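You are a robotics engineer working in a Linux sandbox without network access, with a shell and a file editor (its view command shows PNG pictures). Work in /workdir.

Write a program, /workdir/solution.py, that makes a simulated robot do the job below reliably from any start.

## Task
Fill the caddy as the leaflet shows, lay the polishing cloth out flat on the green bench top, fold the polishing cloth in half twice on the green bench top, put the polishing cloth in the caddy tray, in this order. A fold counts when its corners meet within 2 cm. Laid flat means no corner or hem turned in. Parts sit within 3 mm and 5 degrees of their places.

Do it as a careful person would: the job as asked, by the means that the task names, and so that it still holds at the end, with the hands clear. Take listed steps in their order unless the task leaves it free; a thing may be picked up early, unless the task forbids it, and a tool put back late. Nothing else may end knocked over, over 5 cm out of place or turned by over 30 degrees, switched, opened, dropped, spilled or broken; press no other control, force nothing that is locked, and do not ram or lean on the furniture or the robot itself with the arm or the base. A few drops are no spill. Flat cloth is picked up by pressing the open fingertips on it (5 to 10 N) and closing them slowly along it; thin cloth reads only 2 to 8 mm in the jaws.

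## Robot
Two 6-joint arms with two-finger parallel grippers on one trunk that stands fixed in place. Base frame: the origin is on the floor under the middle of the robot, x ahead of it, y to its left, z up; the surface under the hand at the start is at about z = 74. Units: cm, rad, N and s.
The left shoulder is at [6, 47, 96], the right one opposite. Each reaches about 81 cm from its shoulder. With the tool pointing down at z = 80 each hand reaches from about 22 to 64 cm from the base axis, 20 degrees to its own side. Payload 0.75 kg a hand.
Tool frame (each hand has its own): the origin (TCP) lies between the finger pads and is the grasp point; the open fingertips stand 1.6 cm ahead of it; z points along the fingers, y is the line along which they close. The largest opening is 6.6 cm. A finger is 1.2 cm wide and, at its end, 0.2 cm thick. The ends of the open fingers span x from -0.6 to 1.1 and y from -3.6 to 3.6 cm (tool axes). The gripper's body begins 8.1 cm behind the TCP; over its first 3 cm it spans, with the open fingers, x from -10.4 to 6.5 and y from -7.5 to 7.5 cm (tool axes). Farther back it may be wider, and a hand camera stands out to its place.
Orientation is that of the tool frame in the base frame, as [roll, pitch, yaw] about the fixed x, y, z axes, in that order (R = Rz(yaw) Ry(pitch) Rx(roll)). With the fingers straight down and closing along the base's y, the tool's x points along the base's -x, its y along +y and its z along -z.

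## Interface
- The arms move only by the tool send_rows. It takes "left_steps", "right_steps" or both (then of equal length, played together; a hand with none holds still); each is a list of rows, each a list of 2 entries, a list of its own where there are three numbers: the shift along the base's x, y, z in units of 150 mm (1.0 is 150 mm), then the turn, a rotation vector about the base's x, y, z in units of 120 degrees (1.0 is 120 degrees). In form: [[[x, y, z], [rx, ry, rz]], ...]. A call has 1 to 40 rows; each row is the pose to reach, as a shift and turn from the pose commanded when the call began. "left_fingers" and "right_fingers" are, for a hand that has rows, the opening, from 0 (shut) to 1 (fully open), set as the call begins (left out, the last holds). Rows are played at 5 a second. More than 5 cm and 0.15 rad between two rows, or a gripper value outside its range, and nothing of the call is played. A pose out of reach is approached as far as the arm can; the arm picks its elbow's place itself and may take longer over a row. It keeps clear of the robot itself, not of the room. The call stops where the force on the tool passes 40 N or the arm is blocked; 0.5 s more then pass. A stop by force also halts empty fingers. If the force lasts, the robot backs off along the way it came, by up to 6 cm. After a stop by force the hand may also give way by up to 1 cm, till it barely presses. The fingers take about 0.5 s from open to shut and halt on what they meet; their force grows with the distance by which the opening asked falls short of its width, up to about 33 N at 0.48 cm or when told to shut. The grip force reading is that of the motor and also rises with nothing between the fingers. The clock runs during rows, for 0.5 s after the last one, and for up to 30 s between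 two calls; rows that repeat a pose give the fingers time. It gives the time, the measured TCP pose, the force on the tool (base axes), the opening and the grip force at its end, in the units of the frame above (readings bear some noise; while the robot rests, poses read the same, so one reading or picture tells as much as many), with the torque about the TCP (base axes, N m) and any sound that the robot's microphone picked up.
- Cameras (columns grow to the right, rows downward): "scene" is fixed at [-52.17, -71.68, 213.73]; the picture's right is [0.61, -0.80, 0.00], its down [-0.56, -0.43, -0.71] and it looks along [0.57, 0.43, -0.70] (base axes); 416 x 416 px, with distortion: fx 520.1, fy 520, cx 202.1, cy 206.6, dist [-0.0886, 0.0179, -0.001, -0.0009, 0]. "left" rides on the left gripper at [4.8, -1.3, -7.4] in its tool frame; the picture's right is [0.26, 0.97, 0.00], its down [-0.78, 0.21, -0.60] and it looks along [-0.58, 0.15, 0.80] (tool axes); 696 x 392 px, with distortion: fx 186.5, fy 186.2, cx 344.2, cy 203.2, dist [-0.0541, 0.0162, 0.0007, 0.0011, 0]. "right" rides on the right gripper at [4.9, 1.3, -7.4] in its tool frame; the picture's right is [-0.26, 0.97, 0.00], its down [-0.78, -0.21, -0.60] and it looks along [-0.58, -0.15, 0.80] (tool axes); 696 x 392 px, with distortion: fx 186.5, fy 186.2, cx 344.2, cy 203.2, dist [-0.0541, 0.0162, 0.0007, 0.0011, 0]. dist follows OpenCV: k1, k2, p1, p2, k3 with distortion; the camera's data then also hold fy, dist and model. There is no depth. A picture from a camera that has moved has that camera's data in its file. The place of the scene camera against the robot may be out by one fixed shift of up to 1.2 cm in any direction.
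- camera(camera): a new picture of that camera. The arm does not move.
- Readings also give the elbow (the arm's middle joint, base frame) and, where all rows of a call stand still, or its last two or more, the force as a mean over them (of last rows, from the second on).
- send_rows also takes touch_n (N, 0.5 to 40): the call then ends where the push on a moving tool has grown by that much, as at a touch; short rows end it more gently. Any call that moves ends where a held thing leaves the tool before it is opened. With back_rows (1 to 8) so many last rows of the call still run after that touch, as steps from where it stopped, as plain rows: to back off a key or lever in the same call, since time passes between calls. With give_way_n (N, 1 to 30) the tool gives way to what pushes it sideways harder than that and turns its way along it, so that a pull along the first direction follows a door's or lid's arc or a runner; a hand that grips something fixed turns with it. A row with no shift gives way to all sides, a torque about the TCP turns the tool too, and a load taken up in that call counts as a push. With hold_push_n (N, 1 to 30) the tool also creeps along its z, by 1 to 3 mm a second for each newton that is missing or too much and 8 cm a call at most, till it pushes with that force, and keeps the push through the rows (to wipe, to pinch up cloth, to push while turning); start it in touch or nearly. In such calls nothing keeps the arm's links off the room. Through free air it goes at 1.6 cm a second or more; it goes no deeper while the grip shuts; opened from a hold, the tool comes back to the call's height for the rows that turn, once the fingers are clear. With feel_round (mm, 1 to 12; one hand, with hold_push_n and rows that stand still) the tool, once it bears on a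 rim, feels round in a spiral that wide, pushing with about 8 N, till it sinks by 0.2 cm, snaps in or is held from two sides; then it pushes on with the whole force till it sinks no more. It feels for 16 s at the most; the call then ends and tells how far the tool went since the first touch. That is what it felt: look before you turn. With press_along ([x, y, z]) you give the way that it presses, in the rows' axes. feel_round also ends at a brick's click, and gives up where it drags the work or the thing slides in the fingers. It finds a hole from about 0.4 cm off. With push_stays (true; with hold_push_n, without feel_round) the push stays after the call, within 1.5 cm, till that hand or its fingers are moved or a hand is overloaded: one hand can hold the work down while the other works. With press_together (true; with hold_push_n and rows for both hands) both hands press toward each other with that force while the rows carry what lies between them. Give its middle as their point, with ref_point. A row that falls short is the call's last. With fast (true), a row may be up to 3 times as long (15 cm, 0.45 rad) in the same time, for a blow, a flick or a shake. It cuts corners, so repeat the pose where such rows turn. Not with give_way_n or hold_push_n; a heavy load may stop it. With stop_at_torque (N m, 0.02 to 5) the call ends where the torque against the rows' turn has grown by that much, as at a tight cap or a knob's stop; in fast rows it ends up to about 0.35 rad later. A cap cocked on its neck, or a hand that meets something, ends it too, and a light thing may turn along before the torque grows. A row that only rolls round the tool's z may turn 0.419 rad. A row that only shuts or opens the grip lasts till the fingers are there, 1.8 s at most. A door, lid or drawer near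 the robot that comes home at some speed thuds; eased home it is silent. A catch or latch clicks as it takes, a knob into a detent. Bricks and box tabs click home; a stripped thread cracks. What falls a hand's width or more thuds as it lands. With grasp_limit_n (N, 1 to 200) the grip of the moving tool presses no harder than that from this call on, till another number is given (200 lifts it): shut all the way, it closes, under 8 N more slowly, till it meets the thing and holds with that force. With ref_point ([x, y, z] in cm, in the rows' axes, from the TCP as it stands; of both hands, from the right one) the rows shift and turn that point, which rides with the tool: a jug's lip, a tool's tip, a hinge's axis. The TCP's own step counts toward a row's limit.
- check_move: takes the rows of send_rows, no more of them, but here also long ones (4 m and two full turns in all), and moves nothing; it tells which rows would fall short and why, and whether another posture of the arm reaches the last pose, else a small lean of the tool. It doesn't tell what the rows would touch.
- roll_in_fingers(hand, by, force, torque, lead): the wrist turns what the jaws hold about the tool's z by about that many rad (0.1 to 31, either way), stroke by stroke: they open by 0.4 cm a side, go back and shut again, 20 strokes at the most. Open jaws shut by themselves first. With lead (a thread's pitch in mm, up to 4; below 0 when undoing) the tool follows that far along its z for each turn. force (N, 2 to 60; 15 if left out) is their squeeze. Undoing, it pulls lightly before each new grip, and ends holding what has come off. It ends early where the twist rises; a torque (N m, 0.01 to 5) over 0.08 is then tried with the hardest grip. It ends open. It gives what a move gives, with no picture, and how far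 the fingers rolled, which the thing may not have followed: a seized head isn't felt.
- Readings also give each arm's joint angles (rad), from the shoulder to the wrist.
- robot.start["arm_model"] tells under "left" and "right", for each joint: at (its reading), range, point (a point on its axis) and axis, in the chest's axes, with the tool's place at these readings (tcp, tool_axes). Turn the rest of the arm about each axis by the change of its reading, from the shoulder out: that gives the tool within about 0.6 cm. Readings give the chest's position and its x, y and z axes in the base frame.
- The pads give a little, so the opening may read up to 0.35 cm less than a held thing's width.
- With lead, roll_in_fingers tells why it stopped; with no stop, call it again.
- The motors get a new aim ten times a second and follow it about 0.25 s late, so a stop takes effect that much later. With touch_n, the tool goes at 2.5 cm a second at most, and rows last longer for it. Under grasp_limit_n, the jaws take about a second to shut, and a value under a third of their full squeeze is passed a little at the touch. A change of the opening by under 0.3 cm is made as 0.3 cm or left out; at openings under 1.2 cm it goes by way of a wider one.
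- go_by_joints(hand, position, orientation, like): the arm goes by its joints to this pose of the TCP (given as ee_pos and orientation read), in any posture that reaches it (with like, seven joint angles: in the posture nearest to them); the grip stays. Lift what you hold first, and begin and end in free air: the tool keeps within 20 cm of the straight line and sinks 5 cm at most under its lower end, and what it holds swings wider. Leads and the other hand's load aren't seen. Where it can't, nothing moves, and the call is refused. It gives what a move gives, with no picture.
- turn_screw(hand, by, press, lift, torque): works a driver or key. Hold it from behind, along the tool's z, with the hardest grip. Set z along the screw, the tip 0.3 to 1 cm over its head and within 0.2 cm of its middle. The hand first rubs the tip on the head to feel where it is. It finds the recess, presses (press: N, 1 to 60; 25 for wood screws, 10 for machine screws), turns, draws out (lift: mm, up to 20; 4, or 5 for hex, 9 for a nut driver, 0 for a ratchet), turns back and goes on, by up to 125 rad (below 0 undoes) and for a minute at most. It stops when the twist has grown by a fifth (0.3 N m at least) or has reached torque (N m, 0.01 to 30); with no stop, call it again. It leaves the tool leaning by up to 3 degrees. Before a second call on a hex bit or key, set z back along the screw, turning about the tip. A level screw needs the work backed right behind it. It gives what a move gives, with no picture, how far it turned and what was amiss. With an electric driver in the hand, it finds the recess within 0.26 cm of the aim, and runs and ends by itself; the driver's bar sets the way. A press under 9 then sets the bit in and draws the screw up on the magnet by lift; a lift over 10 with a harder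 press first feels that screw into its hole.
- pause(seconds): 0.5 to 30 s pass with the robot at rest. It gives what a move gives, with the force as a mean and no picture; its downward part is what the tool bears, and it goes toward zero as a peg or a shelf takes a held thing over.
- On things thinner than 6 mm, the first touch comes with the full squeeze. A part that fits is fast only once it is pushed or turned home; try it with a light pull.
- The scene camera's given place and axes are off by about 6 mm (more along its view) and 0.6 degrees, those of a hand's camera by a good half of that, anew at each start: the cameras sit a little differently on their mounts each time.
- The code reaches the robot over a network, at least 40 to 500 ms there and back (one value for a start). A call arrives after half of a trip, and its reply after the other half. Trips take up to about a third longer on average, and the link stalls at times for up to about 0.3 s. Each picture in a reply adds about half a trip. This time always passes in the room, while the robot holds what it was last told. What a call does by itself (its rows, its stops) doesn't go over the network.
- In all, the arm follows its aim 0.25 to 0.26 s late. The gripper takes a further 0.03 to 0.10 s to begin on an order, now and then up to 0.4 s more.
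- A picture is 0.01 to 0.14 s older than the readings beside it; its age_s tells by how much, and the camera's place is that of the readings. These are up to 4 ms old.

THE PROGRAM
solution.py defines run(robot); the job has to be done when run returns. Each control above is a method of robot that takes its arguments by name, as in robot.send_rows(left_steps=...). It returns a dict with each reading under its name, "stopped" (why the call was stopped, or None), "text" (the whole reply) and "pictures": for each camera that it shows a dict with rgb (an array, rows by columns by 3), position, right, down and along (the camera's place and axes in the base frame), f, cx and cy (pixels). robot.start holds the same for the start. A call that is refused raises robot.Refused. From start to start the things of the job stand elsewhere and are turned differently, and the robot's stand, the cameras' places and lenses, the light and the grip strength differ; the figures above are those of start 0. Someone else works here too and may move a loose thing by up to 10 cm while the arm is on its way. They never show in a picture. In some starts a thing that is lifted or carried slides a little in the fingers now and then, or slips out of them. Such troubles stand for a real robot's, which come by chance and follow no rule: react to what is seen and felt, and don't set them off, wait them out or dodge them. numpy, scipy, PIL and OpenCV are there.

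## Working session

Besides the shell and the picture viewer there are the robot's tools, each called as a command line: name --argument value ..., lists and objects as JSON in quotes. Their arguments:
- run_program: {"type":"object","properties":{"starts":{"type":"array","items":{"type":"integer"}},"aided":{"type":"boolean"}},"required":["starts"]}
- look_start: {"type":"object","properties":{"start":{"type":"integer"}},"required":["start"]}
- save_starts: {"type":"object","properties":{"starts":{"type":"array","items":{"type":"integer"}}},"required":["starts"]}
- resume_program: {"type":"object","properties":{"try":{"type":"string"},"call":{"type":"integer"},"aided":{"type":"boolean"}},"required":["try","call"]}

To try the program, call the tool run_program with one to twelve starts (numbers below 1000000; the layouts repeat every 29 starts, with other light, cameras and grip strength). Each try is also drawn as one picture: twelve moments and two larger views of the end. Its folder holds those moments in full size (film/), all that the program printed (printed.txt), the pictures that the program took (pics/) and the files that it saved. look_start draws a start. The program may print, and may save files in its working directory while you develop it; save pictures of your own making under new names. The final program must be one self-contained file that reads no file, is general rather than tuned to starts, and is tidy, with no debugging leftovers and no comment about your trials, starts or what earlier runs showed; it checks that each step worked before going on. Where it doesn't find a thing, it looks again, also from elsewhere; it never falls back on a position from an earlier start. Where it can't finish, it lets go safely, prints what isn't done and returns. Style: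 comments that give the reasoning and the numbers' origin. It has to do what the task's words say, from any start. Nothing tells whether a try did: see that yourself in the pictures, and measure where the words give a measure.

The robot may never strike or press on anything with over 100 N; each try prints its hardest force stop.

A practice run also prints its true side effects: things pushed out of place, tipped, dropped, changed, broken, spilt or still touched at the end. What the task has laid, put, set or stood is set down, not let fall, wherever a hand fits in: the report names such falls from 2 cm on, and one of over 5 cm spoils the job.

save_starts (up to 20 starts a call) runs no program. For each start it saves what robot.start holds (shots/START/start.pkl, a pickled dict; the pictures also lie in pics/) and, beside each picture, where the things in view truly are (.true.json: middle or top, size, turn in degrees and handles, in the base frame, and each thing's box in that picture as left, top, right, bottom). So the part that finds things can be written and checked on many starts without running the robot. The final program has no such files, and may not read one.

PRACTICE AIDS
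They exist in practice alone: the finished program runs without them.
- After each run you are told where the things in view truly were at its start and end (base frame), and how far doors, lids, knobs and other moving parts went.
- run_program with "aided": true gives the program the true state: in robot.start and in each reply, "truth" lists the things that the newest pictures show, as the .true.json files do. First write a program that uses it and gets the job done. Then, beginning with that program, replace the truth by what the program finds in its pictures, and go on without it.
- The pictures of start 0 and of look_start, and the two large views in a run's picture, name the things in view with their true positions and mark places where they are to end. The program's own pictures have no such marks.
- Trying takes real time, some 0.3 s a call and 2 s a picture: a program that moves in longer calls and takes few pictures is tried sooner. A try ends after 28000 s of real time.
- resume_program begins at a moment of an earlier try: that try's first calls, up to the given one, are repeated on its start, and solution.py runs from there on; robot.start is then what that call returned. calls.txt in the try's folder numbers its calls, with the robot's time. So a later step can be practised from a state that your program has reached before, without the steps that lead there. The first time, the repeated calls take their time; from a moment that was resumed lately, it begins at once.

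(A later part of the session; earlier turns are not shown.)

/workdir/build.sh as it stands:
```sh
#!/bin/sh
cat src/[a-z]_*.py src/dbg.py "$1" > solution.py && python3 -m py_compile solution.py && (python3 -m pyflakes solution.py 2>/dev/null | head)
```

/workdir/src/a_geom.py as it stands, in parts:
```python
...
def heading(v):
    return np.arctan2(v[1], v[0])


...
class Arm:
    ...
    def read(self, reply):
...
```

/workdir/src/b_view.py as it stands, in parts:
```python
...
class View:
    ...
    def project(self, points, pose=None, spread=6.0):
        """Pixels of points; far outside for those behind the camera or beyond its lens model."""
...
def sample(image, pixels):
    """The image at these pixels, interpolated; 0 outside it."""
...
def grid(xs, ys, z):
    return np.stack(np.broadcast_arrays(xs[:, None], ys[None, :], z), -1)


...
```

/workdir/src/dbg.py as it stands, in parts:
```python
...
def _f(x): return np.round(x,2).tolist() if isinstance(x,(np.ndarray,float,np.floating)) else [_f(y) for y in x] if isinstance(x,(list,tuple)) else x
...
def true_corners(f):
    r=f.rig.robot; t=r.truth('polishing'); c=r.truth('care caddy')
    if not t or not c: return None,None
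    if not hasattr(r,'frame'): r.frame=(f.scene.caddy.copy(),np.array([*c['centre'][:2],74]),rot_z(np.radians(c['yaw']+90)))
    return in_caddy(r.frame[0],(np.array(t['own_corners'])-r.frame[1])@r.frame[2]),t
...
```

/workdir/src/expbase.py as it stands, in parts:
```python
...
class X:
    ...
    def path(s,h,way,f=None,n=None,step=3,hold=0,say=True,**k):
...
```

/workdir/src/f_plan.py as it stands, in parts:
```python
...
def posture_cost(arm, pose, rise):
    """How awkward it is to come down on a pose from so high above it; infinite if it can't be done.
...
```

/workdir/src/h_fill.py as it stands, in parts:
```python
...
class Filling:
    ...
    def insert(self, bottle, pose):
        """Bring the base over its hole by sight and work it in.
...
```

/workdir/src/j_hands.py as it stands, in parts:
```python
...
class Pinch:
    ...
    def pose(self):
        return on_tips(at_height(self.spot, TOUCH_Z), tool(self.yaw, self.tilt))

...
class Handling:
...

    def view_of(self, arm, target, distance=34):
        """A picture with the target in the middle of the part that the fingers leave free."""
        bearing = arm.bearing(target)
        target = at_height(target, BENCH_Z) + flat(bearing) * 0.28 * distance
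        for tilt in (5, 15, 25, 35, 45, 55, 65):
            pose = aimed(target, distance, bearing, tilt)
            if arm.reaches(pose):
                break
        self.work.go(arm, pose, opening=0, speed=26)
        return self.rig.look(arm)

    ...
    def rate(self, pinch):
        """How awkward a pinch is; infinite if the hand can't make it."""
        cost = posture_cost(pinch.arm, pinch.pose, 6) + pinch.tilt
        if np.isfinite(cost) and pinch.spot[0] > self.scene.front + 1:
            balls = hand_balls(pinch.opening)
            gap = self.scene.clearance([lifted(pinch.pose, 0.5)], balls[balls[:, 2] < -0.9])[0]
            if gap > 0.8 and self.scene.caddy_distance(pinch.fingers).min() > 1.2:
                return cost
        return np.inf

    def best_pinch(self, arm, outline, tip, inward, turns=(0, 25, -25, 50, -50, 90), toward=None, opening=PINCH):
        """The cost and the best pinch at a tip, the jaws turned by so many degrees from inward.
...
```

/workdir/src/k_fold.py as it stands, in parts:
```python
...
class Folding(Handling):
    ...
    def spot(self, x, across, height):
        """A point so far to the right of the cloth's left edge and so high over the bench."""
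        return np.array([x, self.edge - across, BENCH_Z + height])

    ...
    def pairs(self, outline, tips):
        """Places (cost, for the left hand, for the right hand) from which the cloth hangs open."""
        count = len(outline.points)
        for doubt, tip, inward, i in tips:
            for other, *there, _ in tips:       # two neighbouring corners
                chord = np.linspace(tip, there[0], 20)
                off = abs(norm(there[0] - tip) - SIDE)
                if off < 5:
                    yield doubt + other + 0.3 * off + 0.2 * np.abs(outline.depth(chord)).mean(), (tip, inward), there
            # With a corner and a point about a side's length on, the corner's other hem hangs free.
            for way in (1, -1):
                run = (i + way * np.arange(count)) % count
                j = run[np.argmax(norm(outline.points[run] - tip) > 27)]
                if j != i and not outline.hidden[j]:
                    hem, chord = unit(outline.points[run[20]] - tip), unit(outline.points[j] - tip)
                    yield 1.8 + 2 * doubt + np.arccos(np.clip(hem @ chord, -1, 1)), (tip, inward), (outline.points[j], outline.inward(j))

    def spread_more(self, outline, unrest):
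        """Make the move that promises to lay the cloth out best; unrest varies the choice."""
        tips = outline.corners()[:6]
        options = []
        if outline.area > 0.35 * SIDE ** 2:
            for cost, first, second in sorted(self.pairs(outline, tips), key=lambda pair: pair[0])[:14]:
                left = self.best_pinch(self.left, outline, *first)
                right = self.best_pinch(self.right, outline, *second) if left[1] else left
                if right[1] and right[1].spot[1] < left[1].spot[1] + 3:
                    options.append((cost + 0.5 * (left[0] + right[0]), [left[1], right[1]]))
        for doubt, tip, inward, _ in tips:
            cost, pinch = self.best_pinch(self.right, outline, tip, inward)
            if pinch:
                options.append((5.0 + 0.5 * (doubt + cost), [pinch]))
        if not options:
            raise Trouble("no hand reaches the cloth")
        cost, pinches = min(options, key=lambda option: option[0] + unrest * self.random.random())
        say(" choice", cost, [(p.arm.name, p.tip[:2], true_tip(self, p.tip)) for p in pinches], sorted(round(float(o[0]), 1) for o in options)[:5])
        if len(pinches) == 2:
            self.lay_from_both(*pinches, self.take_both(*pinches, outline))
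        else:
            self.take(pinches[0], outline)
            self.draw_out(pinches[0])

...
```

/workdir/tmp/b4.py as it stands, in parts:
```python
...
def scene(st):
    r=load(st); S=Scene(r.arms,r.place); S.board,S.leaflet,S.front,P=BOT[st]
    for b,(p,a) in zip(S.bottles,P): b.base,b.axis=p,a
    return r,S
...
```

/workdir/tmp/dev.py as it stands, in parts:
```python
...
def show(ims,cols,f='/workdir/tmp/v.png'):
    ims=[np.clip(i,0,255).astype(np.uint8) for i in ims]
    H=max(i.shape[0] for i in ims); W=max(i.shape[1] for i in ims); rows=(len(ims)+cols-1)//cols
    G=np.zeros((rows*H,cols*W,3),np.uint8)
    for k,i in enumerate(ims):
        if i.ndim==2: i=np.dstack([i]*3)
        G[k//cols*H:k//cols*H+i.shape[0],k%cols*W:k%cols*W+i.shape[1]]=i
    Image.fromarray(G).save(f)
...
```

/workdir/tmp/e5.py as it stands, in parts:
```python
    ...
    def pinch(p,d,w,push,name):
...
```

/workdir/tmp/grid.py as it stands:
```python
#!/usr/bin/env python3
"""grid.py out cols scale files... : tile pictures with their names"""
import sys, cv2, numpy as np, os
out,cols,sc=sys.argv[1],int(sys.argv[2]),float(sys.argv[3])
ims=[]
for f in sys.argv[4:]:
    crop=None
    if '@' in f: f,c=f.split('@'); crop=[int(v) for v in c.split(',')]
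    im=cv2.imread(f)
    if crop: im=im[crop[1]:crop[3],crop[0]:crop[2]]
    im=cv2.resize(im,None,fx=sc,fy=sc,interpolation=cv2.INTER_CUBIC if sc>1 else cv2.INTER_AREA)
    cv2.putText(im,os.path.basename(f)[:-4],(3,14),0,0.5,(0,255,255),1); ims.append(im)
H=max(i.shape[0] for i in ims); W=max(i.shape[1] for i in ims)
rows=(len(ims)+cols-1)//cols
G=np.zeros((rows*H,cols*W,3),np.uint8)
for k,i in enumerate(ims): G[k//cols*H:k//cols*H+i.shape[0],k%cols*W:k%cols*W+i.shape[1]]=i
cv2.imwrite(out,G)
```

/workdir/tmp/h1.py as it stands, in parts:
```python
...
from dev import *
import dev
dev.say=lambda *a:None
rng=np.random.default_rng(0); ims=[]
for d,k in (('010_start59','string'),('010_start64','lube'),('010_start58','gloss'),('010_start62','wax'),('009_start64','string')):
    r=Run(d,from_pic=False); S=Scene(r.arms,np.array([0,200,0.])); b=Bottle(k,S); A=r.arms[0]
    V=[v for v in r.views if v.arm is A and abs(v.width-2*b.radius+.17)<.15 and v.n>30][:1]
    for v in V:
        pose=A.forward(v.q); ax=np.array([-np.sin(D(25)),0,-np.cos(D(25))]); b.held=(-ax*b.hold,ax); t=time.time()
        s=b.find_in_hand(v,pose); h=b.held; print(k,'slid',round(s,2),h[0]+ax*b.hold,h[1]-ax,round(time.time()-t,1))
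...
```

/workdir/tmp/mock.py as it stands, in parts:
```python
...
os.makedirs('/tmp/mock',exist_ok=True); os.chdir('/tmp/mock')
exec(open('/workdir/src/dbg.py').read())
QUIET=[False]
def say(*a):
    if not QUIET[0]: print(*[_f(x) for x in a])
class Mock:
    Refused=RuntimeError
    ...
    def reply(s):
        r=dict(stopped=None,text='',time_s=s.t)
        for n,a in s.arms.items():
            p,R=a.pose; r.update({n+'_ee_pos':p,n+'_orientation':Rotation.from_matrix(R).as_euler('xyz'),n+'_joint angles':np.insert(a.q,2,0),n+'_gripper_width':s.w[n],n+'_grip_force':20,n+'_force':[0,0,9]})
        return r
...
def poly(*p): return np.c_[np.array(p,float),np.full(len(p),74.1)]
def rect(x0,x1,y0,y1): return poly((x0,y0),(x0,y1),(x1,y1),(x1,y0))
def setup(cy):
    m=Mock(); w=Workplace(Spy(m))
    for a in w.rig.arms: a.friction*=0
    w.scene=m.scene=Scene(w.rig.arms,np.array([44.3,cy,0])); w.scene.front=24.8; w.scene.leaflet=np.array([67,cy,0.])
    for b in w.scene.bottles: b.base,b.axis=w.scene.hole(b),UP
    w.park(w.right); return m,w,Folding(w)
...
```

```bash
cd /workdir && python3 - <<'E'
s=open('tmp/mock.py').read()
s=s.replace('''exec(open('/workdir/src/dbg.py').read())
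QUIET=[False]
def say(*a):
    if not QUIET[0]: print(*[_f(x) for x in a])
''','''import dev
exec(open('/workdir/src/dbg.py').read(),dev.__dict__)
from dev import *
QUIET=[False]
def say(*a):
    if not QUIET[0]: print(*[dev._f(x) for x in a])
dev.say=say
''')
open('tmp/mock.py','w').write(s)
E
python3 tmp/mock.py 14 2>&1 | grep -v "pressed\|shut\|  up" | cut -c1-200
```

```text
===== 14
LOOK x 8 14.3 3 0.23 [15.28, 19.15, 15.16, 12.82] 1.8899999856948853 
 choice 5.03 [['right', [47.0, -28.0], '']] [5.0, 5.3, 5.5, 5.6]
  hover right 10 [0.0, 0.0] 0.9900000095367432 yaw [-0.0, 0.0, 0.0] 
cpu 0.37946152687072754 0.4280548095703125
LOOK x 33 59.3 6 0.62 [23.76, 25.74, 36.87, 29.06] 7.179999828338623 
 choice 3.34 [['left', [34.01, -3.01], ''], ['right', [55.62, -19.24], '']] [3.3, 3.4, 5.2, 5.6, 5.8]
  hover left 35 [0.0, 0.0] 0.9700000286102295 yaw [-56.0, 8.0, -90.0] 
  MOCK hands 0.6 [ 52.23 -18.23  85.  ]
  MOCK hands -1.5 [ 53.25 -19.05  82.87]
  MOCK hands -0.9 [ 53.72 -19.49  81.8 ]
  MOCK hands -0.9 [ 53.72 -19.49  81.8 ]
  MOCK hands -0.9 [ 53.72 -19.49  81.8 ]
  hover right 44 [0.0, 0.0] 0.9800000190734863 yaw [105.0, 0.0, 0.0] 
  MOCK hands -1.1 [ 53.72 -19.49  81.01]
  MOCK hands -1.2 [ 53.72 -19.49  79.44]
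  MOCK hands -1.7 [ 53.72 -19.49  77.87]
  MOCK hands -0.9 [ 53.72 -19.49  76.82]
  MOCK hands -0.4 [ 53.72 -19.49  76.3 ]
  MOCK hands -0.4 [ 53.72 -19.49  76.3 ]
  MOCK hands -0.4 [ 53.72 -19.49  76.3 ]
  MOCK hands -0.4 [ 53.72 -19.49  76.3 ]
  MOCK hands -0.4 [ 53.72 -19.49  76.3 ]
  MOCK hands -0.4 [ 53.72 -19.49  76.3 ]
  MOCK hands -0.4 [ 53.72 -19.49  76.3 ]
  MOCK hands -0.4 [ 53.72 -19.49  76.3 ]
  MOCK hands -0.4 [ 53.72 -19.49  76.3 ]
  MOCK hands -0.4 [ 53.72 -19.49  76.3 ]
  MOCK hands -0.4 [ 53.72 -19.49  76.3 ]
  MOCK hands -0.4 [ 53.72 -19.49  76.3 ]
  MOCK hands -0.4 [ 53.72 -19.49  76.3 ]
  MOCK hands -0.4 [ 53.72 -19.49  76.3 ]
  MOCK hands -0.4 [ 53.72 -19.49  76.3 ]
  MOCK hands -0.4 [ 53.72 -19.49  76.3 ]
  MOCK hands -0.4 [ 53.72 -19.49  76.3 ]
  MOCK hands -0.4 [ 53.72 -19.49  76.3 ]
  MOCK hands -0.9 [ 53.72 -19.49  76.87]
  MOCK hands -1.6 [ 53.72 -19.49  77.62]
  MOCK hands -1.7 [ 53.72 -19.49  78.  ]
  MOCK hands -1.7 [ 53.72 -19.49  78.  ]
  MOCK hands -0.4 [37.4  -7.08 79.56]
  hang 21.55 True [109.0, 128.0] 
  MOCK hands 0.7 [ 35.65 -25.2   79.22]
  laid 
cpu 0.8704345226287842 0.9986567497253418
LOOK x 64 123.0 4 0.61 [31.46, 21.98, 26.42, 21.62] 0.18000000715255737 
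 choice 1.68 [['left', [28.0, -1.0], ''], ['right', [57.14, -13.02], '']] [1.7, 3.6, 3.9, 5.3, 5.4]
  hover left 66 [0.0, 0.0] 0.9700000286102295 yaw [34.0, 0.0, 0.0] 
  hover right 75 [0.0, 0.0] 0.9700000286102295 yaw [26.0, 8.0, -90.0] 
  hang 24.6 True [213.0, 41.0] 
  MOCK gap left 1.0 [30.29 -4.14 76.6 ]
  MOCK gap left 1.0 [30.29 -4.14 76.6 ]
  laid 
  MOCK gap left 1.0 [30.29 -4.14 76.6 ]
  MOCK gap left 1.0 [30.29 -4.14 76.6 ]
  MOCK gap left 1.0 [30.29 -4.14 76.6 ]
  MOCK gap left 0.9 [29.88 -3.54 76.68]
cpu 0.5371494293212891 1.1723754405975342
LOOK spread 100 201.0 6 1.01 [31.48, 31.55, 31.47, 31.59] 0.28999999165534973 
[[ 27.53  -1.    74.1 ]
 [ 27.54 -32.55  74.1 ]
 [ 59.01 -32.58  74.1 ]
 [ 59.01  -0.99  74.1 ]]
  hover left 102 [0.0, 0.0] 1.0 yaw [-135.0, 8.0, 0.0] 
  hover right 111 [0.2, 0.2] 0.9399999976158142 yaw [135.0, 24.0, 0.0] 
  MOCK hands 0.5 [ 27.16 -29.33  84.57]
  MOCK hands -0.5 [ 26.74 -29.33  85.99]
  MOCK hands -0.4 [ 26.31 -29.32  87.42]
  MOCK hands -0.5 [ 26.03 -29.31  88.37]
  MOCK hands -0.6 [ 25.89 -29.32  88.85]
  MOCK hands -0.6 [ 25.89 -29.32  88.85]
  drawn 
  MOCK hands -0.2 [26.34 -4.19 88.73]
  MOCK hands 0.8 [27.24 -4.2  88.48]
  MOCK hands 0.7 [32.95 -4.35 86.52]
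  MOCK hands 1.0 [ 38.13 -29.35  83.71]
  over 
  far corner 120 [0.4, 0.4] 0.9599999785423279 
  far corner 121 [-0.6, 0.6] 0.949999988079071 
  placed 
LOOK 1 134 263.0 4 0.53 [16.46, 31.61, 16.48, 31.56] 0.23999999463558197 
  hover right 136 [0.0, 0.0] 0.9900000095367432 yaw [0.0, 0.0, 0.0] 
  end 144 [0.0, -0.2] 0.9300000071525574 
  placed 
LOOK 2 154 294.7 3 0.26 [16.0, 16.0, 16.0, 16.0] 0.10000000149011612 
  hover left 157 [0.0, 0.0] 0.9900000095367432 yaw [-0.0, 16.0, 0.0] 
  over tray 
  placed 
326.70000000000005
```

```bash
cd /workdir && ls runs/007_start4/film | head -14; python3 tmp/grid.py tmp/v.png 2 1 runs/007_start4/film/$(ls runs/007_start4/film | sed -n 5p) runs/007_start4/film/$(ls runs/007_start4/film | sed -n 6p); python3 -c "
from PIL import Image; print(Image.open('/workdir/tmp/v.png').size)"
```

```text
00_0s.png
01_12s.png
02_27s.png
03_48s.png
04_60s.png
05_73s.png
06_89s.png
07_100s.png
08_115s.png
09_137s.png
10_154s.png
11_172s.png
(1280, 400)
```

View /workdir/tmp/v.png

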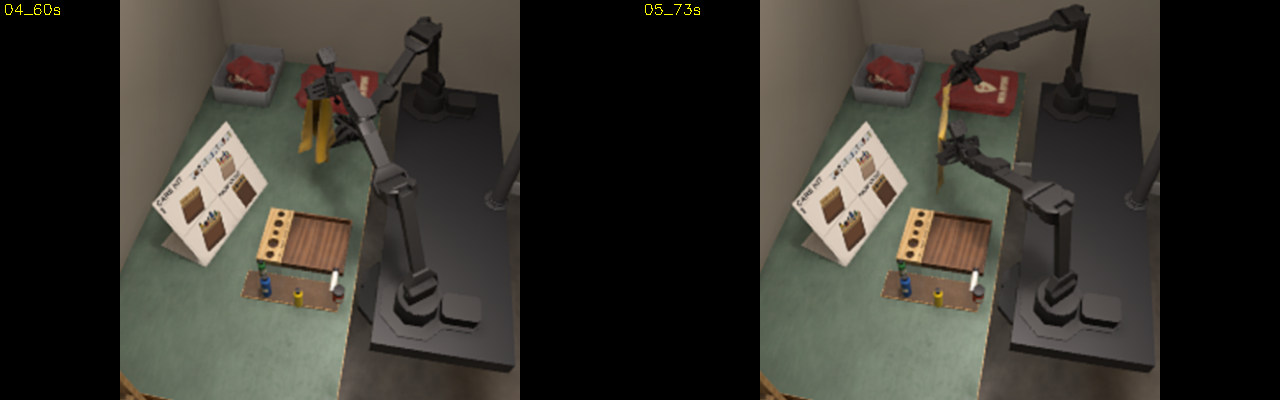

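```bash
cd /workdir && python3 - <<'E'
s=open('src/j_hands.py').read()
s=s.replace("def view_of(self, arm, target, distance=34):","def view_of(self, arm, target, distance=42):")
s=s.replace('''        cost = posture_cost(pinch.arm, pinch.pose, 6) + pinch.tilt
        if np.isfinite(cost) and pinch.spot[0] > self.scene.front + 1:
''','''        cost = 0.5 * posture_cost(pinch.arm, pinch.pose, 6) + 1.5 * pinch.tilt
        if np.isfinite(cost) and pinch.spot[0] > self.scene.front + 1:
''')
open('src/j_hands.py','w').write(s)
s=open('src/k_fold.py').read()
s=s.replace('''                left = self.best_pinch(self.left, outline, *first)
                right = self.best_pinch(self.right, outline, *second) if left[1] else left
''','''                line = heading(second[0] - first[0])      # the hands' long sides had best point apart
                left = self.best_pinch(self.left, outline, *first, toward=line + np.pi)
                right = self.best_pinch(self.right, outline, *second, toward=line) if left[1] else left
''').replace("- tip) > 27)]","- tip) > 29)]").replace("options.append((5.0 + 0.5","options.append((5.5 + 0.5")
open('src/k_fold.py','w').write(s)
E
for c in 14 29; do python3 tmp/mock.py $c 2>&1 | grep -v "pressed\|shut\|  up\|MOCK hands\|cpu\|placed\|laid\|drawn\|over" | uniq | cut -c1-160; done
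```

```text
===== 14
LOOK x 10 16.2 4 0.24 [15.26, 19.21, 15.2, 12.82] 1.940000057220459 
 choice 5.54 [['right', [46.99, -28.01], '']] [5.5, 5.8, 6.0, 6.1]
LOOK x 35 62.4 6 0.62 [23.93, 25.93, 36.8, 29.11] 7.360000133514404 
 choice 3.8 [['left', [33.95, -3.02], ''], ['right', [56.27, -21.61], '']] [3.8, 3.9, 5.7, 6.0, 6.3]
  hang 22.82 True [65.0, -55.0] 
LOOK x 68 131.8 5 0.61 [31.4, 21.93, 26.45, 21.64] 0.20000000298023224 
 choice 2.13 [['left', [28.0, -0.99], ''], ['right', [57.01, -12.93], '']] [2.1, 4.1, 4.4, 5.8, 6.0]
  hang 27.15 True [-326.0, -1.0] 
LOOK spread 102 207.5 5 1.02 [31.42, 31.6, 31.66, 31.6] 0.2800000011920929 
[[ 27.62  -1.    74.1 ]
 [ 27.34 -32.6   74.1 ]
 [ 59.01 -32.6   74.1 ]
 [ 59.05  -1.    74.1 ]]
  far corner 122 [0.4, 0.4] 0.9599999785423279 
  far corner 123 [-0.8, 0.6] 0.949999988079071 
LOOK 1 138 270.8 5 0.53 [16.5, 31.58, 16.47, 31.6] 0.23999999463558197 
  end 148 [-0.0, -0.2] 0.949999988079071 
LOOK 2 160 306.2 4 0.26 [16.01, 16.0, 16.0, 16.0] 0.28999999165534973 
338.00000000000006
===== 29
LOOK x 10 16.6 4 0.24 [15.37, 19.07, 15.05, 12.92] 1.7599999904632568 
 choice 5.57 [['right', [47.04, -12.97], '']] [5.6, 5.7, 5.8, 6.2]
LOOK x 35 62.2 6 0.62 [23.99, 26.27, 36.9, 29.08] 7.639999866485596 
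 choice 3.53 [['left', [34.01, -2.0], ''], ['right', [56.37, -20.71], '']] [3.5, 3.6, 4.5, 5.4, 5.6]
  hang 22.79 True [16.0, -54.0] 
LOOK x 68 133.0 5 0.61 [31.51, 21.98, 26.41, 21.6] 0.18000000715255737 
 choice 2.09 [['left', [28.0, 0.01], ''], ['right', [57.05, -11.99], '']] [2.1, 4.0, 4.3, 5.8, 5.9]
  hang 27.1 True [-326.0, 1.0] 
LOOK spread 102 208.5 5 1.02 [31.47, 31.54, 31.51, 31.69] 0.25 
[[ 27.55  -0.04  74.1 ]
 [ 27.48 -31.58  74.1 ]
 [ 58.99 -31.61  74.1 ]
 [ 59.03   0.07  74.1 ]]
  far corner 122 [0.4, 0.4] 0.949999988079071 
  far corner 123 [-0.8, 0.6] 0.949999988079071 
LOOK 1 138 271.8 5 0.53 [16.47, 31.56, 16.49, 31.62] 0.2199999988079071 
  end 148 [0.2, -0.2] 0.9399999976158142 
LOOK 2 158 304.3 3 0.26 [16.0, 16.0, 16.0, 16.0] 0.20000000298023224 
337.70000000000005
```

```bash
cd /workdir && cat > tmp/t1.py <<'E'
import sys; sys.path.insert(0,'/workdir/tmp')
from mock import *
m,w,F=setup(19); m.poly=rect(27.5,59,0,-31.5); ims=[]
for T in ([37,-16],[52,-16],[30,-30],[30,-2],[58,-2]):
    T=np.array([*T,74.]); v=F.view_of(w.right,T); print(w.right.pose[0],v.pose[0],np.degrees(np.arccos(-w.right.pose[1][2,2])))
    a=np.arange(0,80,.25); cells=grid(85-a,25-a,74.1); u=v.project(cells,spread=3.); im=sample(v.rgb,u)*(sample(v.free,u)>.99)[...,None]
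    cv2.circle(im,(int((25-T[1])*4),int((85-T[0])*4)),4,(255,0,0),-1); ims.append(im)
show(ims,5)
E
python3 tmp/t1.py
```

```text
[ 37.63 -15.37 114.57] [ 31.96 -19.22 120.48] 15.000000000000043
[ 47.03 -19.35 112.06] [ 39.97 -22.56 116.71] 24.99999999999999
[ 36.61 -25.31 115.84] [ 31.29 -27.5  122.82] 4.999999999999992
[ 27.18  -7.29 112.06] [ 22.45 -13.43 116.71] 25.000000000000004
[ 48.68 -10.07 108.4 ] [ 41.53 -14.56 111.65] 35.00000000000002
```

View /workdir/tmp/v.png

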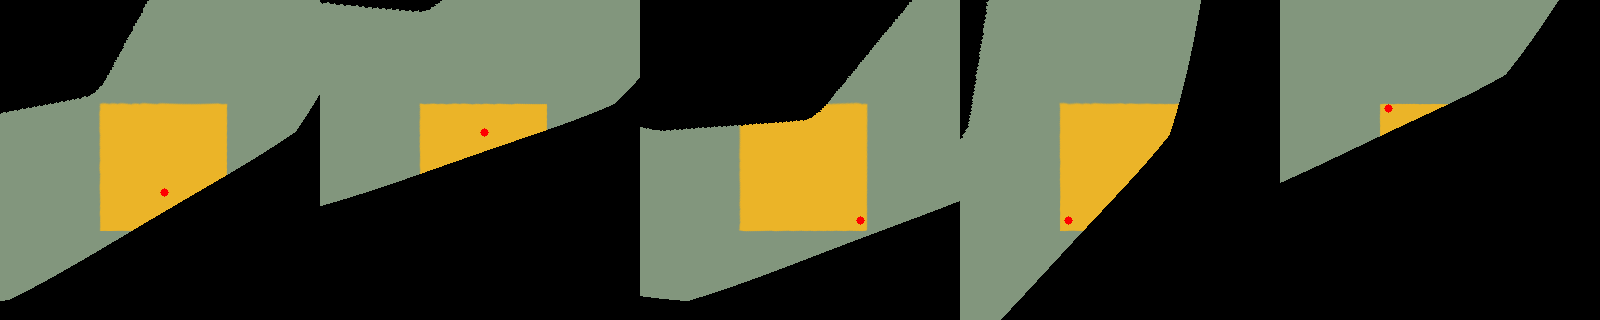

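```bash
cd /workdir && sed -i 's/ + flat(bearing) \* 0.28 \* distance/ - flat(bearing) * 0.07 * distance/' src/j_hands.py && python3 tmp/mock.py 19 2>&1 | grep "LOOK\|MOCK [jqu]\|Error" | cut -c1-100; ./build.sh tmp/e.py
```

```text
LOOK x 4 9.5 1 0.24 [15.33, 19.18, 15.21, 13.19] 1.850000023841858 
LOOK x 19 42.6 1 0.63 [25.09, 26.86, 36.81, 28.65] 8.140000343322754 
LOOK x 46 105.3 2 0.62 [31.54, 22.09, 26.44, 21.72] 0.20999999344348907 
LOOK spread 74 172.9 2 1.02 [31.73, 31.64, 31.53, 31.72] 0.2800000011920929 
LOOK 1 102 228.6 1 0.54 [16.69, 31.58, 16.69, 31.67] 0.25999999046325684 
LOOK 2 118 256.9 1 0.27 [16.19, 16.09, 16.07, 16.29] 0.3100000023841858 
```

run_program --starts '[377,378,381,387,389,393,397,400]' --aided true

```text
start 377: the program ran to its end; ended at 60 s after 21 calls; force stops 0; side effects: none; picture: runs/013_start377/film.png
truly, at the start (base frame, cm): lemon oil bottle middle [49.4, 45.1, 78.7], turned -179.0 degrees; paste wax jar middle [52.0, 36.8, 78.2], turned -92.0 degrees; nut lubricant stick middle [57.6, 35.3, 79.2], turned -158.0 degrees; lacquer gloss bottle middle [59.7, 42.1, 80.7], turned -89.0 degrees; string cleaner bottle middle [32.9, 48.2, 75.2], turned 2.0 degrees; polishing cloth middle [46.2, -36.1, 75.9], its own corners [[39.7, -31.5, 74.1], [37.3, -40.2, 75.9], [53.5, -36.1, 74.1], [47.8, -24.8, 74.1]], 24% lying open; green bench top top [64.8, -1.5, 74.0], turned 90.0 degrees; caddy tray top [40.3, 19.0, 74.6], turned -90.0 degrees; care caddy middle [44.3, 19.0, 75.6], turned -90.0 degrees; brown work board middle [45.3, 38.5, 74.6], turned -90.0 degrees
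truly, at the end (base frame, cm): lemon oil bottle middle [49.4, 45.1, 78.7], turned -179.0 degrees; paste wax jar middle [52.0, 36.8, 78.2], turned -92.0 degrees; nut lubricant stick middle [57.6, 35.3, 79.2], turned -158.0 degrees; lacquer gloss bottle middle [59.7, 42.1, 80.7], turned -89.0 degrees; string cleaner bottle middle [32.9, 48.2, 75.2], turned 2.0 degrees; polishing cloth middle [46.2, -36.1, 75.9], its own corners [[39.7, -31.5, 74.1], [37.3, -40.2, 75.9], [53.5, -36.1, 74.1], [47.8, -24.8, 74.1]], 24% lying open; green bench top top [64.8, -1.5, 74.0], turned 90.0 degrees; caddy tray top [40.3, 19.0, 74.6], turned -90.0 degrees; brown work board middle [45.3, 38.5, 74.6], turned -90.0 degrees
EXC n.py", line 2278, in true_corners
    return in_caddy(r.frame[0],(np.array(t['own_corners'])-r.frame[1])@r.frame[2]),t
                    ~~~~~~~^^^
TypeError: 'function' object is not subscriptable

start 378: the program ran to its end; ended at 55 s after 21 calls; force stops 0; side effects: none; picture: runs/013_start378/film.png
truly, at the start (base frame, cm): lemon oil bottle middle [51.5, 51.6, 79.9], turned 171.0 degrees; paste wax jar middle [28.1, 44.5, 78.2], turned -110.0 degrees; nut lubricant stick middle [45.3, 51.8, 79.2], turned 58.0 degrees; lacquer gloss bottle middle [35.6, 45.7, 80.7], turned -36.0 degrees; string cleaner bottle middle [61.0, 50.3, 78.5], turned 148.0 degrees; polishing cloth middle [52.0, -25.7, 76.0], its own corners [[46.1, -22.5, 74.1], [44.2, -31.6, 74.6], [60.4, -23.8, 74.1], [50.5, -14.5, 74.4]], 24% lying open; green bench top top [64.8, 8.5, 74.0], turned 90.0 degrees; caddy tray top [40.3, 29.0, 74.6], turned -90.0 degrees; care caddy middle [44.3, 29.0, 75.6], turned -90.0 degrees; brown work board middle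 [43.7, 47.4, 74.6], turned -88.0 degrees; caddy leaflet middle [78.8, 31.7, 87.3], turned -89.0 degrees
truly, at the end (base frame, cm): lemon oil bottle middle [51.5, 51.6, 79.9], turned 171.0 degrees; paste wax jar middle [28.1, 44.5, 78.2], turned -110.0 degrees; nut lubricant stick middle [45.3, 51.8, 79.2], turned 58.0 degrees; lacquer gloss bottle middle [35.6, 45.7, 80.7], turned -36.0 degrees; string cleaner bottle middle [61.0, 50.3, 78.5], turned 148.0 degrees; polishing cloth middle [52.0, -25.7, 76.0], its own corners [[46.1, -22.5, 74.1], [44.2, -31.6, 74.6], [60.4, -23.8, 74.1], [50.5, -14.5, 74.4]], 24% lying open; green bench top top [64.8, 8.5, 74.0], turned 90.0 degrees; caddy tray top [40.3, 29.0, 74.6], turned -90.0 degrees; brown work board middle [43.7, 47.4, 74.6], turned -88.0 degrees; care caddy middle [44.3, 29.0, 75.6], turned -90.0 degrees
EXC n.py", line 2278, in true_corners
    return in_caddy(r.frame[0],(np.array(t['own_corners'])-r.frame[1])@r.frame[2]),t
                    ~~~~~~~^^^
TypeError: 'function' object is not subscriptable

start 381: the program ran to its end; ended at 54 s after 21 calls; force stops 0; side effects: none; picture: runs/013_start381/film.png
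truly, at the start (base frame, cm): lemon oil bottle middle [41.9, 48.0, 79.9], turned 49.0 degrees; paste wax jar middle [29.7, 43.8, 78.2], turned -108.0 degrees; nut lubricant stick middle [31.9, 38.3, 77.2], turned 3.0 degrees; lacquer gloss bottle middle [52.8, 46.1, 80.7], turned 122.0 degrees; string cleaner bottle middle [55.8, 39.7, 79.7], turned 176.0 degrees; polishing cloth middle [42.6, -28.1, 75.9], its own corners [[35.7, -21.2, 74.1], [33.5, -29.8, 75.4], [43.4, -25.6, 79.2], [47.2, -18.1, 74.1]], 21% lying open; green bench top top [64.8, 3.5, 74.0], turned 90.0 degrees; caddy tray top [40.3, 24.0, 74.6], turned -90.0 degrees; care caddy middle [44.3, 24.0, 75.6], turned -90.0 degrees; brown work board middle [45.2, 43.5, 74.6], turned -89.0 degrees; caddy leaflet middle [79.2, 17.1, 87.3], turned -107.0 degrees
truly, at the end (base frame, cm): lemon oil bottle middle [41.9, 48.0, 79.9], turned 49.0 degrees; paste wax jar middle [29.7, 43.8, 78.2], turned -108.0 degrees; nut lubricant stick middle [31.9, 38.3, 77.2], turned 3.0 degrees; lacquer gloss bottle middle [52.8, 46.1, 80.7], turned 122.0 degrees; string cleaner bottle middle [55.8, 39.7, 79.7], turned 176.0 degrees; polishing cloth middle [42.6, -28.1, 75.9], its own corners [[35.7, -21.2, 74.1], [33.5, -29.8, 75.4], [43.4, -25.6, 79.2], [47.2, -18.1, 74.1]], 21% lying open; green bench top top [64.8, 3.5, 74.0], turned 90.0 degrees; caddy tray top [40.3, 24.0, 74.6], turned -90.0 degrees; brown work board middle [45.2, 43.5, 74.6], turned -89.0 degrees; care caddy middle [44.3, 24.0, 75.6], turned -90.0 degrees
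EXC n.py", line 2278, in true_corners
    return in_caddy(r.frame[0],(np.array(t['own_corners'])-r.frame[1])@r.frame[2]),t
                    ~~~~~~~^^^
TypeError: 'function' object is not subscriptable

start 387: the program ran to its end; ended at 56 s after 21 calls; force stops 0; side effects: none; picture: runs/013_start387/film.png
truly, at the start (base frame, cm): lemon oil bottle middle [43.5, 39.5, 78.7], turned 89.0 degrees; paste wax jar middle [35.1, 28.8, 78.2], turned 11.0 degrees; nut lubricant stick middle [57.5, 35.6, 79.2], turned 23.0 degrees; lacquer gloss bottle middle [54.8, 29.4, 80.7], turned -135.0 degrees; string cleaner bottle middle [61.2, 43.8, 75.2], turned -178.0 degrees; polishing cloth middle [47.9, -40.7, 75.9], its own corners [[40.6, -36.2, 74.2], [39.3, -45.9, 74.1], [55.9, -41.4, 74.1], [51.8, -28.3, 74.1]], 26% lying open; green bench top top [64.8, -6.5, 74.0], turned 90.0 degrees; caddy tray top [40.3, 14.0, 74.6], turned -90.0 degrees; care caddy middle [44.3, 14.0, 75.6], turned -90.0 degrees
truly, at the end (base frame, cm): lemon oil bottle middle [43.5, 39.5, 78.7], turned 89.0 degrees; paste wax jar middle [35.1, 28.8, 78.2], turned 11.0 degrees; nut lubricant stick middle [57.5, 35.6, 79.2], turned 23.0 degrees; lacquer gloss bottle middle [54.8, 29.4, 80.7], turned -135.0 degrees; string cleaner bottle middle [61.2, 43.8, 75.2], turned -178.0 degrees; polishing cloth middle [47.9, -40.7, 75.9], its own corners [[40.6, -36.2, 74.2], [39.3, -45.9, 74.1], [55.9, -41.4, 74.1], [51.8, -28.3, 74.1]], 26% lying open; green bench top top [64.8, -6.5, 74.0], turned 90.0 degrees; caddy tray top [40.3, 14.0, 74.6], turned -90.0 degrees; brown work board middle [47.3, 32.9, 74.6], turned -87.0 degrees
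EXC n.py", line 2278, in true_corners
    return in_caddy(r.frame[0],(np.array(t['own_corners'])-r.frame[1])@r.frame[2]),t
                    ~~~~~~~^^^
TypeError: 'function' object is not subscriptable

start 389: the program ran to its end; ended at 61 s after 23 calls; force stops 0; side effects: none; picture: runs/013_start389/film.png
truly, at the start (base frame, cm): lemon oil bottle middle [60.4, 43.0, 79.9], turned -120.0 degrees; paste wax jar middle [31.4, 41.0, 78.2], turned 14.0 degrees; nut lubricant stick middle [43.4, 45.1, 78.0], turned -98.0 degrees; lacquer gloss bottle middle [58.4, 34.3, 80.7], turned 147.0 degrees; string cleaner bottle middle [38.5, 39.7, 79.7], turned 71.0 degrees; polishing cloth middle [55.8, -34.2, 75.9], its own corners [[49.3, -30.6, 74.1], [45.3, -36.9, 75.0], [64.6, -34.5, 74.1], [59.6, -23.7, 74.1]], 26% lying open; green bench top top [64.8, -1.5, 74.0], turned 90.0 degrees; caddy tray top [40.3, 19.0, 74.6], turned -90.0 degrees; care caddy middle [44.3, 19.0, 75.6], turned -90.0 degrees; brown work board middle [45.3, 38.5, 74.6], turned -90.0 degrees
truly, at the end (base frame, cm): lemon oil bottle middle [60.4, 43.0, 79.9], turned -120.0 degrees; paste wax jar middle [31.4, 41.0, 78.2], turned 14.0 degrees; nut lubricant stick middle [43.4, 45.1, 78.0], turned -98.0 degrees; lacquer gloss bottle middle [58.4, 34.3, 80.7], turned 147.0 degrees; string cleaner bottle middle [38.5, 39.7, 79.7], turned 71.0 degrees; polishing cloth middle [55.8, -34.2, 75.9], its own corners [[49.3, -30.6, 74.1], [45.3, -36.9, 75.0], [64.6, -34.5, 74.1], [59.6, -23.7, 74.1]], 26% lying open; green bench top top [64.8, -1.5, 74.0], turned 90.0 degrees; caddy tray top [40.3, 19.0, 74.6], turned -90.0 degrees; brown work board middle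 [45.3, 38.5, 74.6], turned -90.0 degrees; folded red t-shirt middle [46.2, -64.4, 76.9], turned -89.0 degrees
EXC n.py", line 2278, in true_corners
    return in_caddy(r.frame[0],(np.array(t['own_corners'])-r.frame[1])@r.frame[2]),t
                    ~~~~~~~^^^
TypeError: 'function' object is not subscriptable

start 393: the program ran to its end; ended at 53 s after 21 calls; force stops 0; side effects: none; picture: runs/013_start393/film.png
truly, at the start (base frame, cm): lemon oil bottle middle [66.2, 45.0, 78.1], turned 133.0 degrees; paste wax jar middle [33.6, 51.1, 78.2], turned -132.0 degrees; nut lubricant stick middle [57.0, 42.4, 77.4], turned 66.0 degrees; lacquer gloss bottle middle [46.2, 55.4, 79.5], turned -179.0 degrees; string cleaner bottle middle [26.0, 45.0, 75.2], turned -177.0 degrees; polishing cloth middle [49.0, -20.6, 76.0], its own corners [[43.7, -15.6, 74.1], [40.2, -24.2, 74.4], [56.5, -25.1, 74.1], [51.0, -9.0, 74.1]], 22% lying open; green bench top top [64.8, 8.5, 74.0], turned 90.0 degrees; caddy tray top [40.3, 29.0, 74.6], turned -90.0 degrees; care caddy middle [44.3, 29.0, 75.6], turned -90.0 degrees; brown work board middle [45.3, 48.5, 74.6], turned -90.0 degrees
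truly, at the end (base frame, cm): lemon oil bottle middle [66.2, 45.0, 78.1], turned 133.0 degrees; paste wax jar middle [33.6, 51.1, 78.2], turned -132.0 degrees; nut lubricant stick middle [57.0, 42.4, 77.4], turned 66.0 degrees; lacquer gloss bottle middle [46.2, 55.4, 79.5], turned -179.0 degrees; string cleaner bottle middle [26.0, 45.0, 75.2], turned -177.0 degrees; polishing cloth middle [49.0, -20.6, 76.0], its own corners [[43.7, -15.6, 74.1], [40.2, -24.2, 74.4], [56.5, -25.1, 74.1], [51.0, -9.0, 74.1]], 22% lying open; green bench top top [64.8, 8.5, 74.0], turned 90.0 degrees; caddy tray top [40.3, 29.0, 74.6], turned -90.0 degrees; brown work board middle [45.3, 48.5, 74.6], turned -90.0 degrees; care caddy middle [44.3, 29.0, 75.6], turned -90.0 degrees
EXC n.py", line 2278, in true_corners
    return in_caddy(r.frame[0],(np.array(t['own_corners'])-r.frame[1])@r.frame[2]),t
                    ~~~~~~~^^^
TypeError: 'function' object is not subscriptable

start 397: the program ran to its end; ended at 59 s after 21 calls; force stops 0; side effects: none; picture: runs/013_start397/film.png
truly, at the start (base frame, cm): lemon oil bottle middle [66.3, 36.0, 75.4], turned -90.0 degrees; paste wax jar middle [53.3, 29.0, 78.2], turned 95.0 degrees; nut lubricant stick middle [48.0, 39.3, 78.0], turned -63.0 degrees; lacquer gloss bottle middle [60.7, 30.0, 80.7], turned -113.0 degrees; string cleaner bottle middle [37.2, 29.8, 79.7], turned -90.0 degrees; polishing cloth middle [51.7, -36.5, 75.8], its own corners [[45.3, -33.0, 74.1], [44.3, -42.4, 74.7], [57.4, -34.5, 76.9], [52.7, -24.5, 74.1]], 24% lying open; green bench top top [64.8, -6.5, 74.0], turned 90.0 degrees; caddy tray top [40.3, 14.0, 74.6], turned -90.0 degrees; care caddy middle [44.3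, 14.0, 75.6], turned -90.0 degrees; brown work board middle [45.3, 33.2, 74.6], turned -90.0 degrees
truly, at the end (base frame, cm): lemon oil bottle middle [66.3, 36.0, 75.4], turned -90.0 degrees; paste wax jar middle [53.3, 29.0, 78.2], turned 95.0 degrees; nut lubricant stick middle [48.0, 39.3, 78.0], turned -63.0 degrees; lacquer gloss bottle middle [60.7, 30.0, 80.7], turned -113.0 degrees; string cleaner bottle middle [37.2, 29.8, 79.7], turned -90.0 degrees; polishing cloth middle [51.7, -36.5, 75.8], its own corners [[45.3, -33.0, 74.1], [44.3, -42.4, 74.7], [57.4, -34.5, 76.9], [52.7, -24.5, 74.1]], 24% lying open; green bench top top [64.8, -6.5, 74.0], turned 90.0 degrees; caddy tray top [40.3, 14.0, 74.6], turned -90.0 degrees; brown work board middle [45.3, 33.2, 74.6], turned -90.0 degrees
EXC n.py", line 2278, in true_corners
    return in_caddy(r.frame[0],(np.array(t['own_corners'])-r.frame[1])@r.frame[2]),t
                    ~~~~~~~^^^
TypeError: 'function' object is not subscriptable

start 400: the program ran to its end; ended at 54 s after 21 calls; force stops 0; side effects: none; picture: runs/013_start400/film.png
truly, at the start (base frame, cm): lemon oil bottle middle [41.3, 39.2, 79.9], turned 93.0 degrees; paste wax jar middle [26.1, 48.2, 75.9], turned 35.0 degrees; nut lubricant stick middle [36.6, 42.0, 79.2], turned -139.0 degrees; lacquer gloss bottle middle [51.1, 43.4, 80.7], turned -18.0 degrees; string cleaner bottle middle [32.9, 32.3, 77.7], turned 171.0 degrees; polishing cloth middle [48.3, -35.7, 76.0], its own corners [[44.1, -29.9, 74.1], [39.3, -38.0, 74.9], [55.8, -38.9, 74.1], [53.7, -25.7, 74.1]], 22% lying open; green bench top top [64.8, -1.5, 74.0], turned 90.0 degrees; caddy tray top [40.3, 19.0, 74.6],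 turned -90.0 degrees; care caddy middle [44.3, 19.0, 75.6], turned -90.0 degrees; brown work board middle [45.3, 38.5, 74.6], turned -90.0 degrees
truly, at the end (base frame, cm): lemon oil bottle middle [41.3, 39.2, 79.9], turned 93.0 degrees; paste wax jar middle [26.1, 48.2, 75.9], turned 35.0 degrees; nut lubricant stick middle [36.6, 42.0, 79.2], turned -139.0 degrees; lacquer gloss bottle middle [51.1, 43.4, 80.7], turned -18.0 degrees; string cleaner bottle middle [32.9, 32.3, 77.7], turned 171.0 degrees; polishing cloth middle [48.3, -35.7, 76.0], its own corners [[44.1, -29.9, 74.1], [39.3, -38.0, 74.9], [55.8, -38.9, 74.1], [53.7, -25.7, 74.1]], 22% lying open; green bench top top [64.8, -1.5, 74.0], turned 90.0 degrees; caddy tray top [40.3, 19.0, 74.6], turned -90.0 degrees; brown work board middle [45.3, 38.5, 74.6], turned -90.0 degrees; care caddy middle [44.3, 19.0, 75.6], turned -90.0 degrees
EXC n.py", line 2278, in true_corners
    return in_caddy(r.frame[0],(np.array(t['own_corners'])-r.frame[1])@r.frame[2]),t
                    ~~~~~~~^^^
TypeError: 'function' object is not subscriptable
```

```bash
cd /workdir && sed -i "s/if not hasattr(r,'frame'):/if 'frame' not in r.__dict__:/" src/dbg.py && python3 - <<'E'
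s=open('tmp/mock.py').read()
s=s.replace("r=dict(stopped=None,text='',time_s=s.t)","r=dict(stopped=None,text='',time_s=s.t,truth=[dict(name='care caddy',centre=[44.3,s.scene.caddy[1],75],yaw=-90),dict(name='polishing',own_corners=s.poly[:4].tolist(),lies_open=1,top_z=74)] if s.poly is not None else [])")
open('tmp/mock.py','w').write(s)
E
python3 tmp/mock.py 19 2>&1 | grep "LOOK\|MOCK [jqu]\|Error\|choice" | cut -c1-170; ./build.sh tmp/e.py; rm -rf runs/013_*
```

```text
LOOK x 4 9.5 1 0.24 [15.33, 19.18, 15.21, 13.19] 1.850000023841858 T[[47.0,-23.0,0.1],[40.0,-30.0,0.1],[38.0,-39.0,0.1],[50.0,-44.0,0.1]] open 1 top 74
 choice 5.73 [['right', [46.94, -22.93], 'c0 [-0.1, 0.1]']] [5.7, 5.8, 6.0, 6.2]
LOOK x 19 42.6 1 0.63 [25.09, 26.86, 36.81, 28.65] 8.140000343322754 T[[34.0,-2.0,0.1],[30.0,-20.0,0.1],[58.0,-37.0,0.1],[60.0,-34.0,0.1]] open 1 top 74
 choice 3.75 [['left', [34.0, -1.87], 'c0 [-0.0, 0.1]'], ['right', [56.38, -20.35], 'c3 [-3.6, 13.6]']] [3.8, 3.8, 4.8, 5.8, 5.9]
LOOK x 46 105.3 2 0.62 [31.54, 22.09, 26.44, 21.72] 0.20999999344348907 T[[28.0,0.0,0.1],[28.0,-22.0,0.1],[52.0,-33.0,0.1],[57.0,-12.0,0.1]] open 1 top 74
 choice 2.45 [['left', [28.02, 0.01], 'c0 [0.0, 0.0]'], ['right', [57.11, -12.05], 'c3 [0.1, -0.0]']] [2.5, 4.4, 4.7, 5.8, 6.0]
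LOOK spread 74 172.9 2 1.02 [31.73, 31.64, 31.53, 31.72] 0.2800000011920929 T[[27.5,0.0,0.1],[27.5,-31.5,0.1],[59.0,-31.5,0.1],[59.0,0.0,0.1]] open 1 top 74
LOOK 1 102 228.6 1 0.54 [16.69, 31.58, 16.69, 31.67] 0.25999999046325684 T[[31.0,0.5,0.1],[31.0,-31.0,0.1],[47.5,-31.0,0.1],[47.5,0.5,0.1]] open 1 top 74
LOOK 2 118 256.9 1 0.27 [16.19, 16.09, 16.07, 16.29] 0.3100000023841858 T[[31.0,0.0,0.1],[31.0,-16.0,0.1],[47.0,-16.0,0.1],[47.0,0.0,0.1]] open 1 top 74
```

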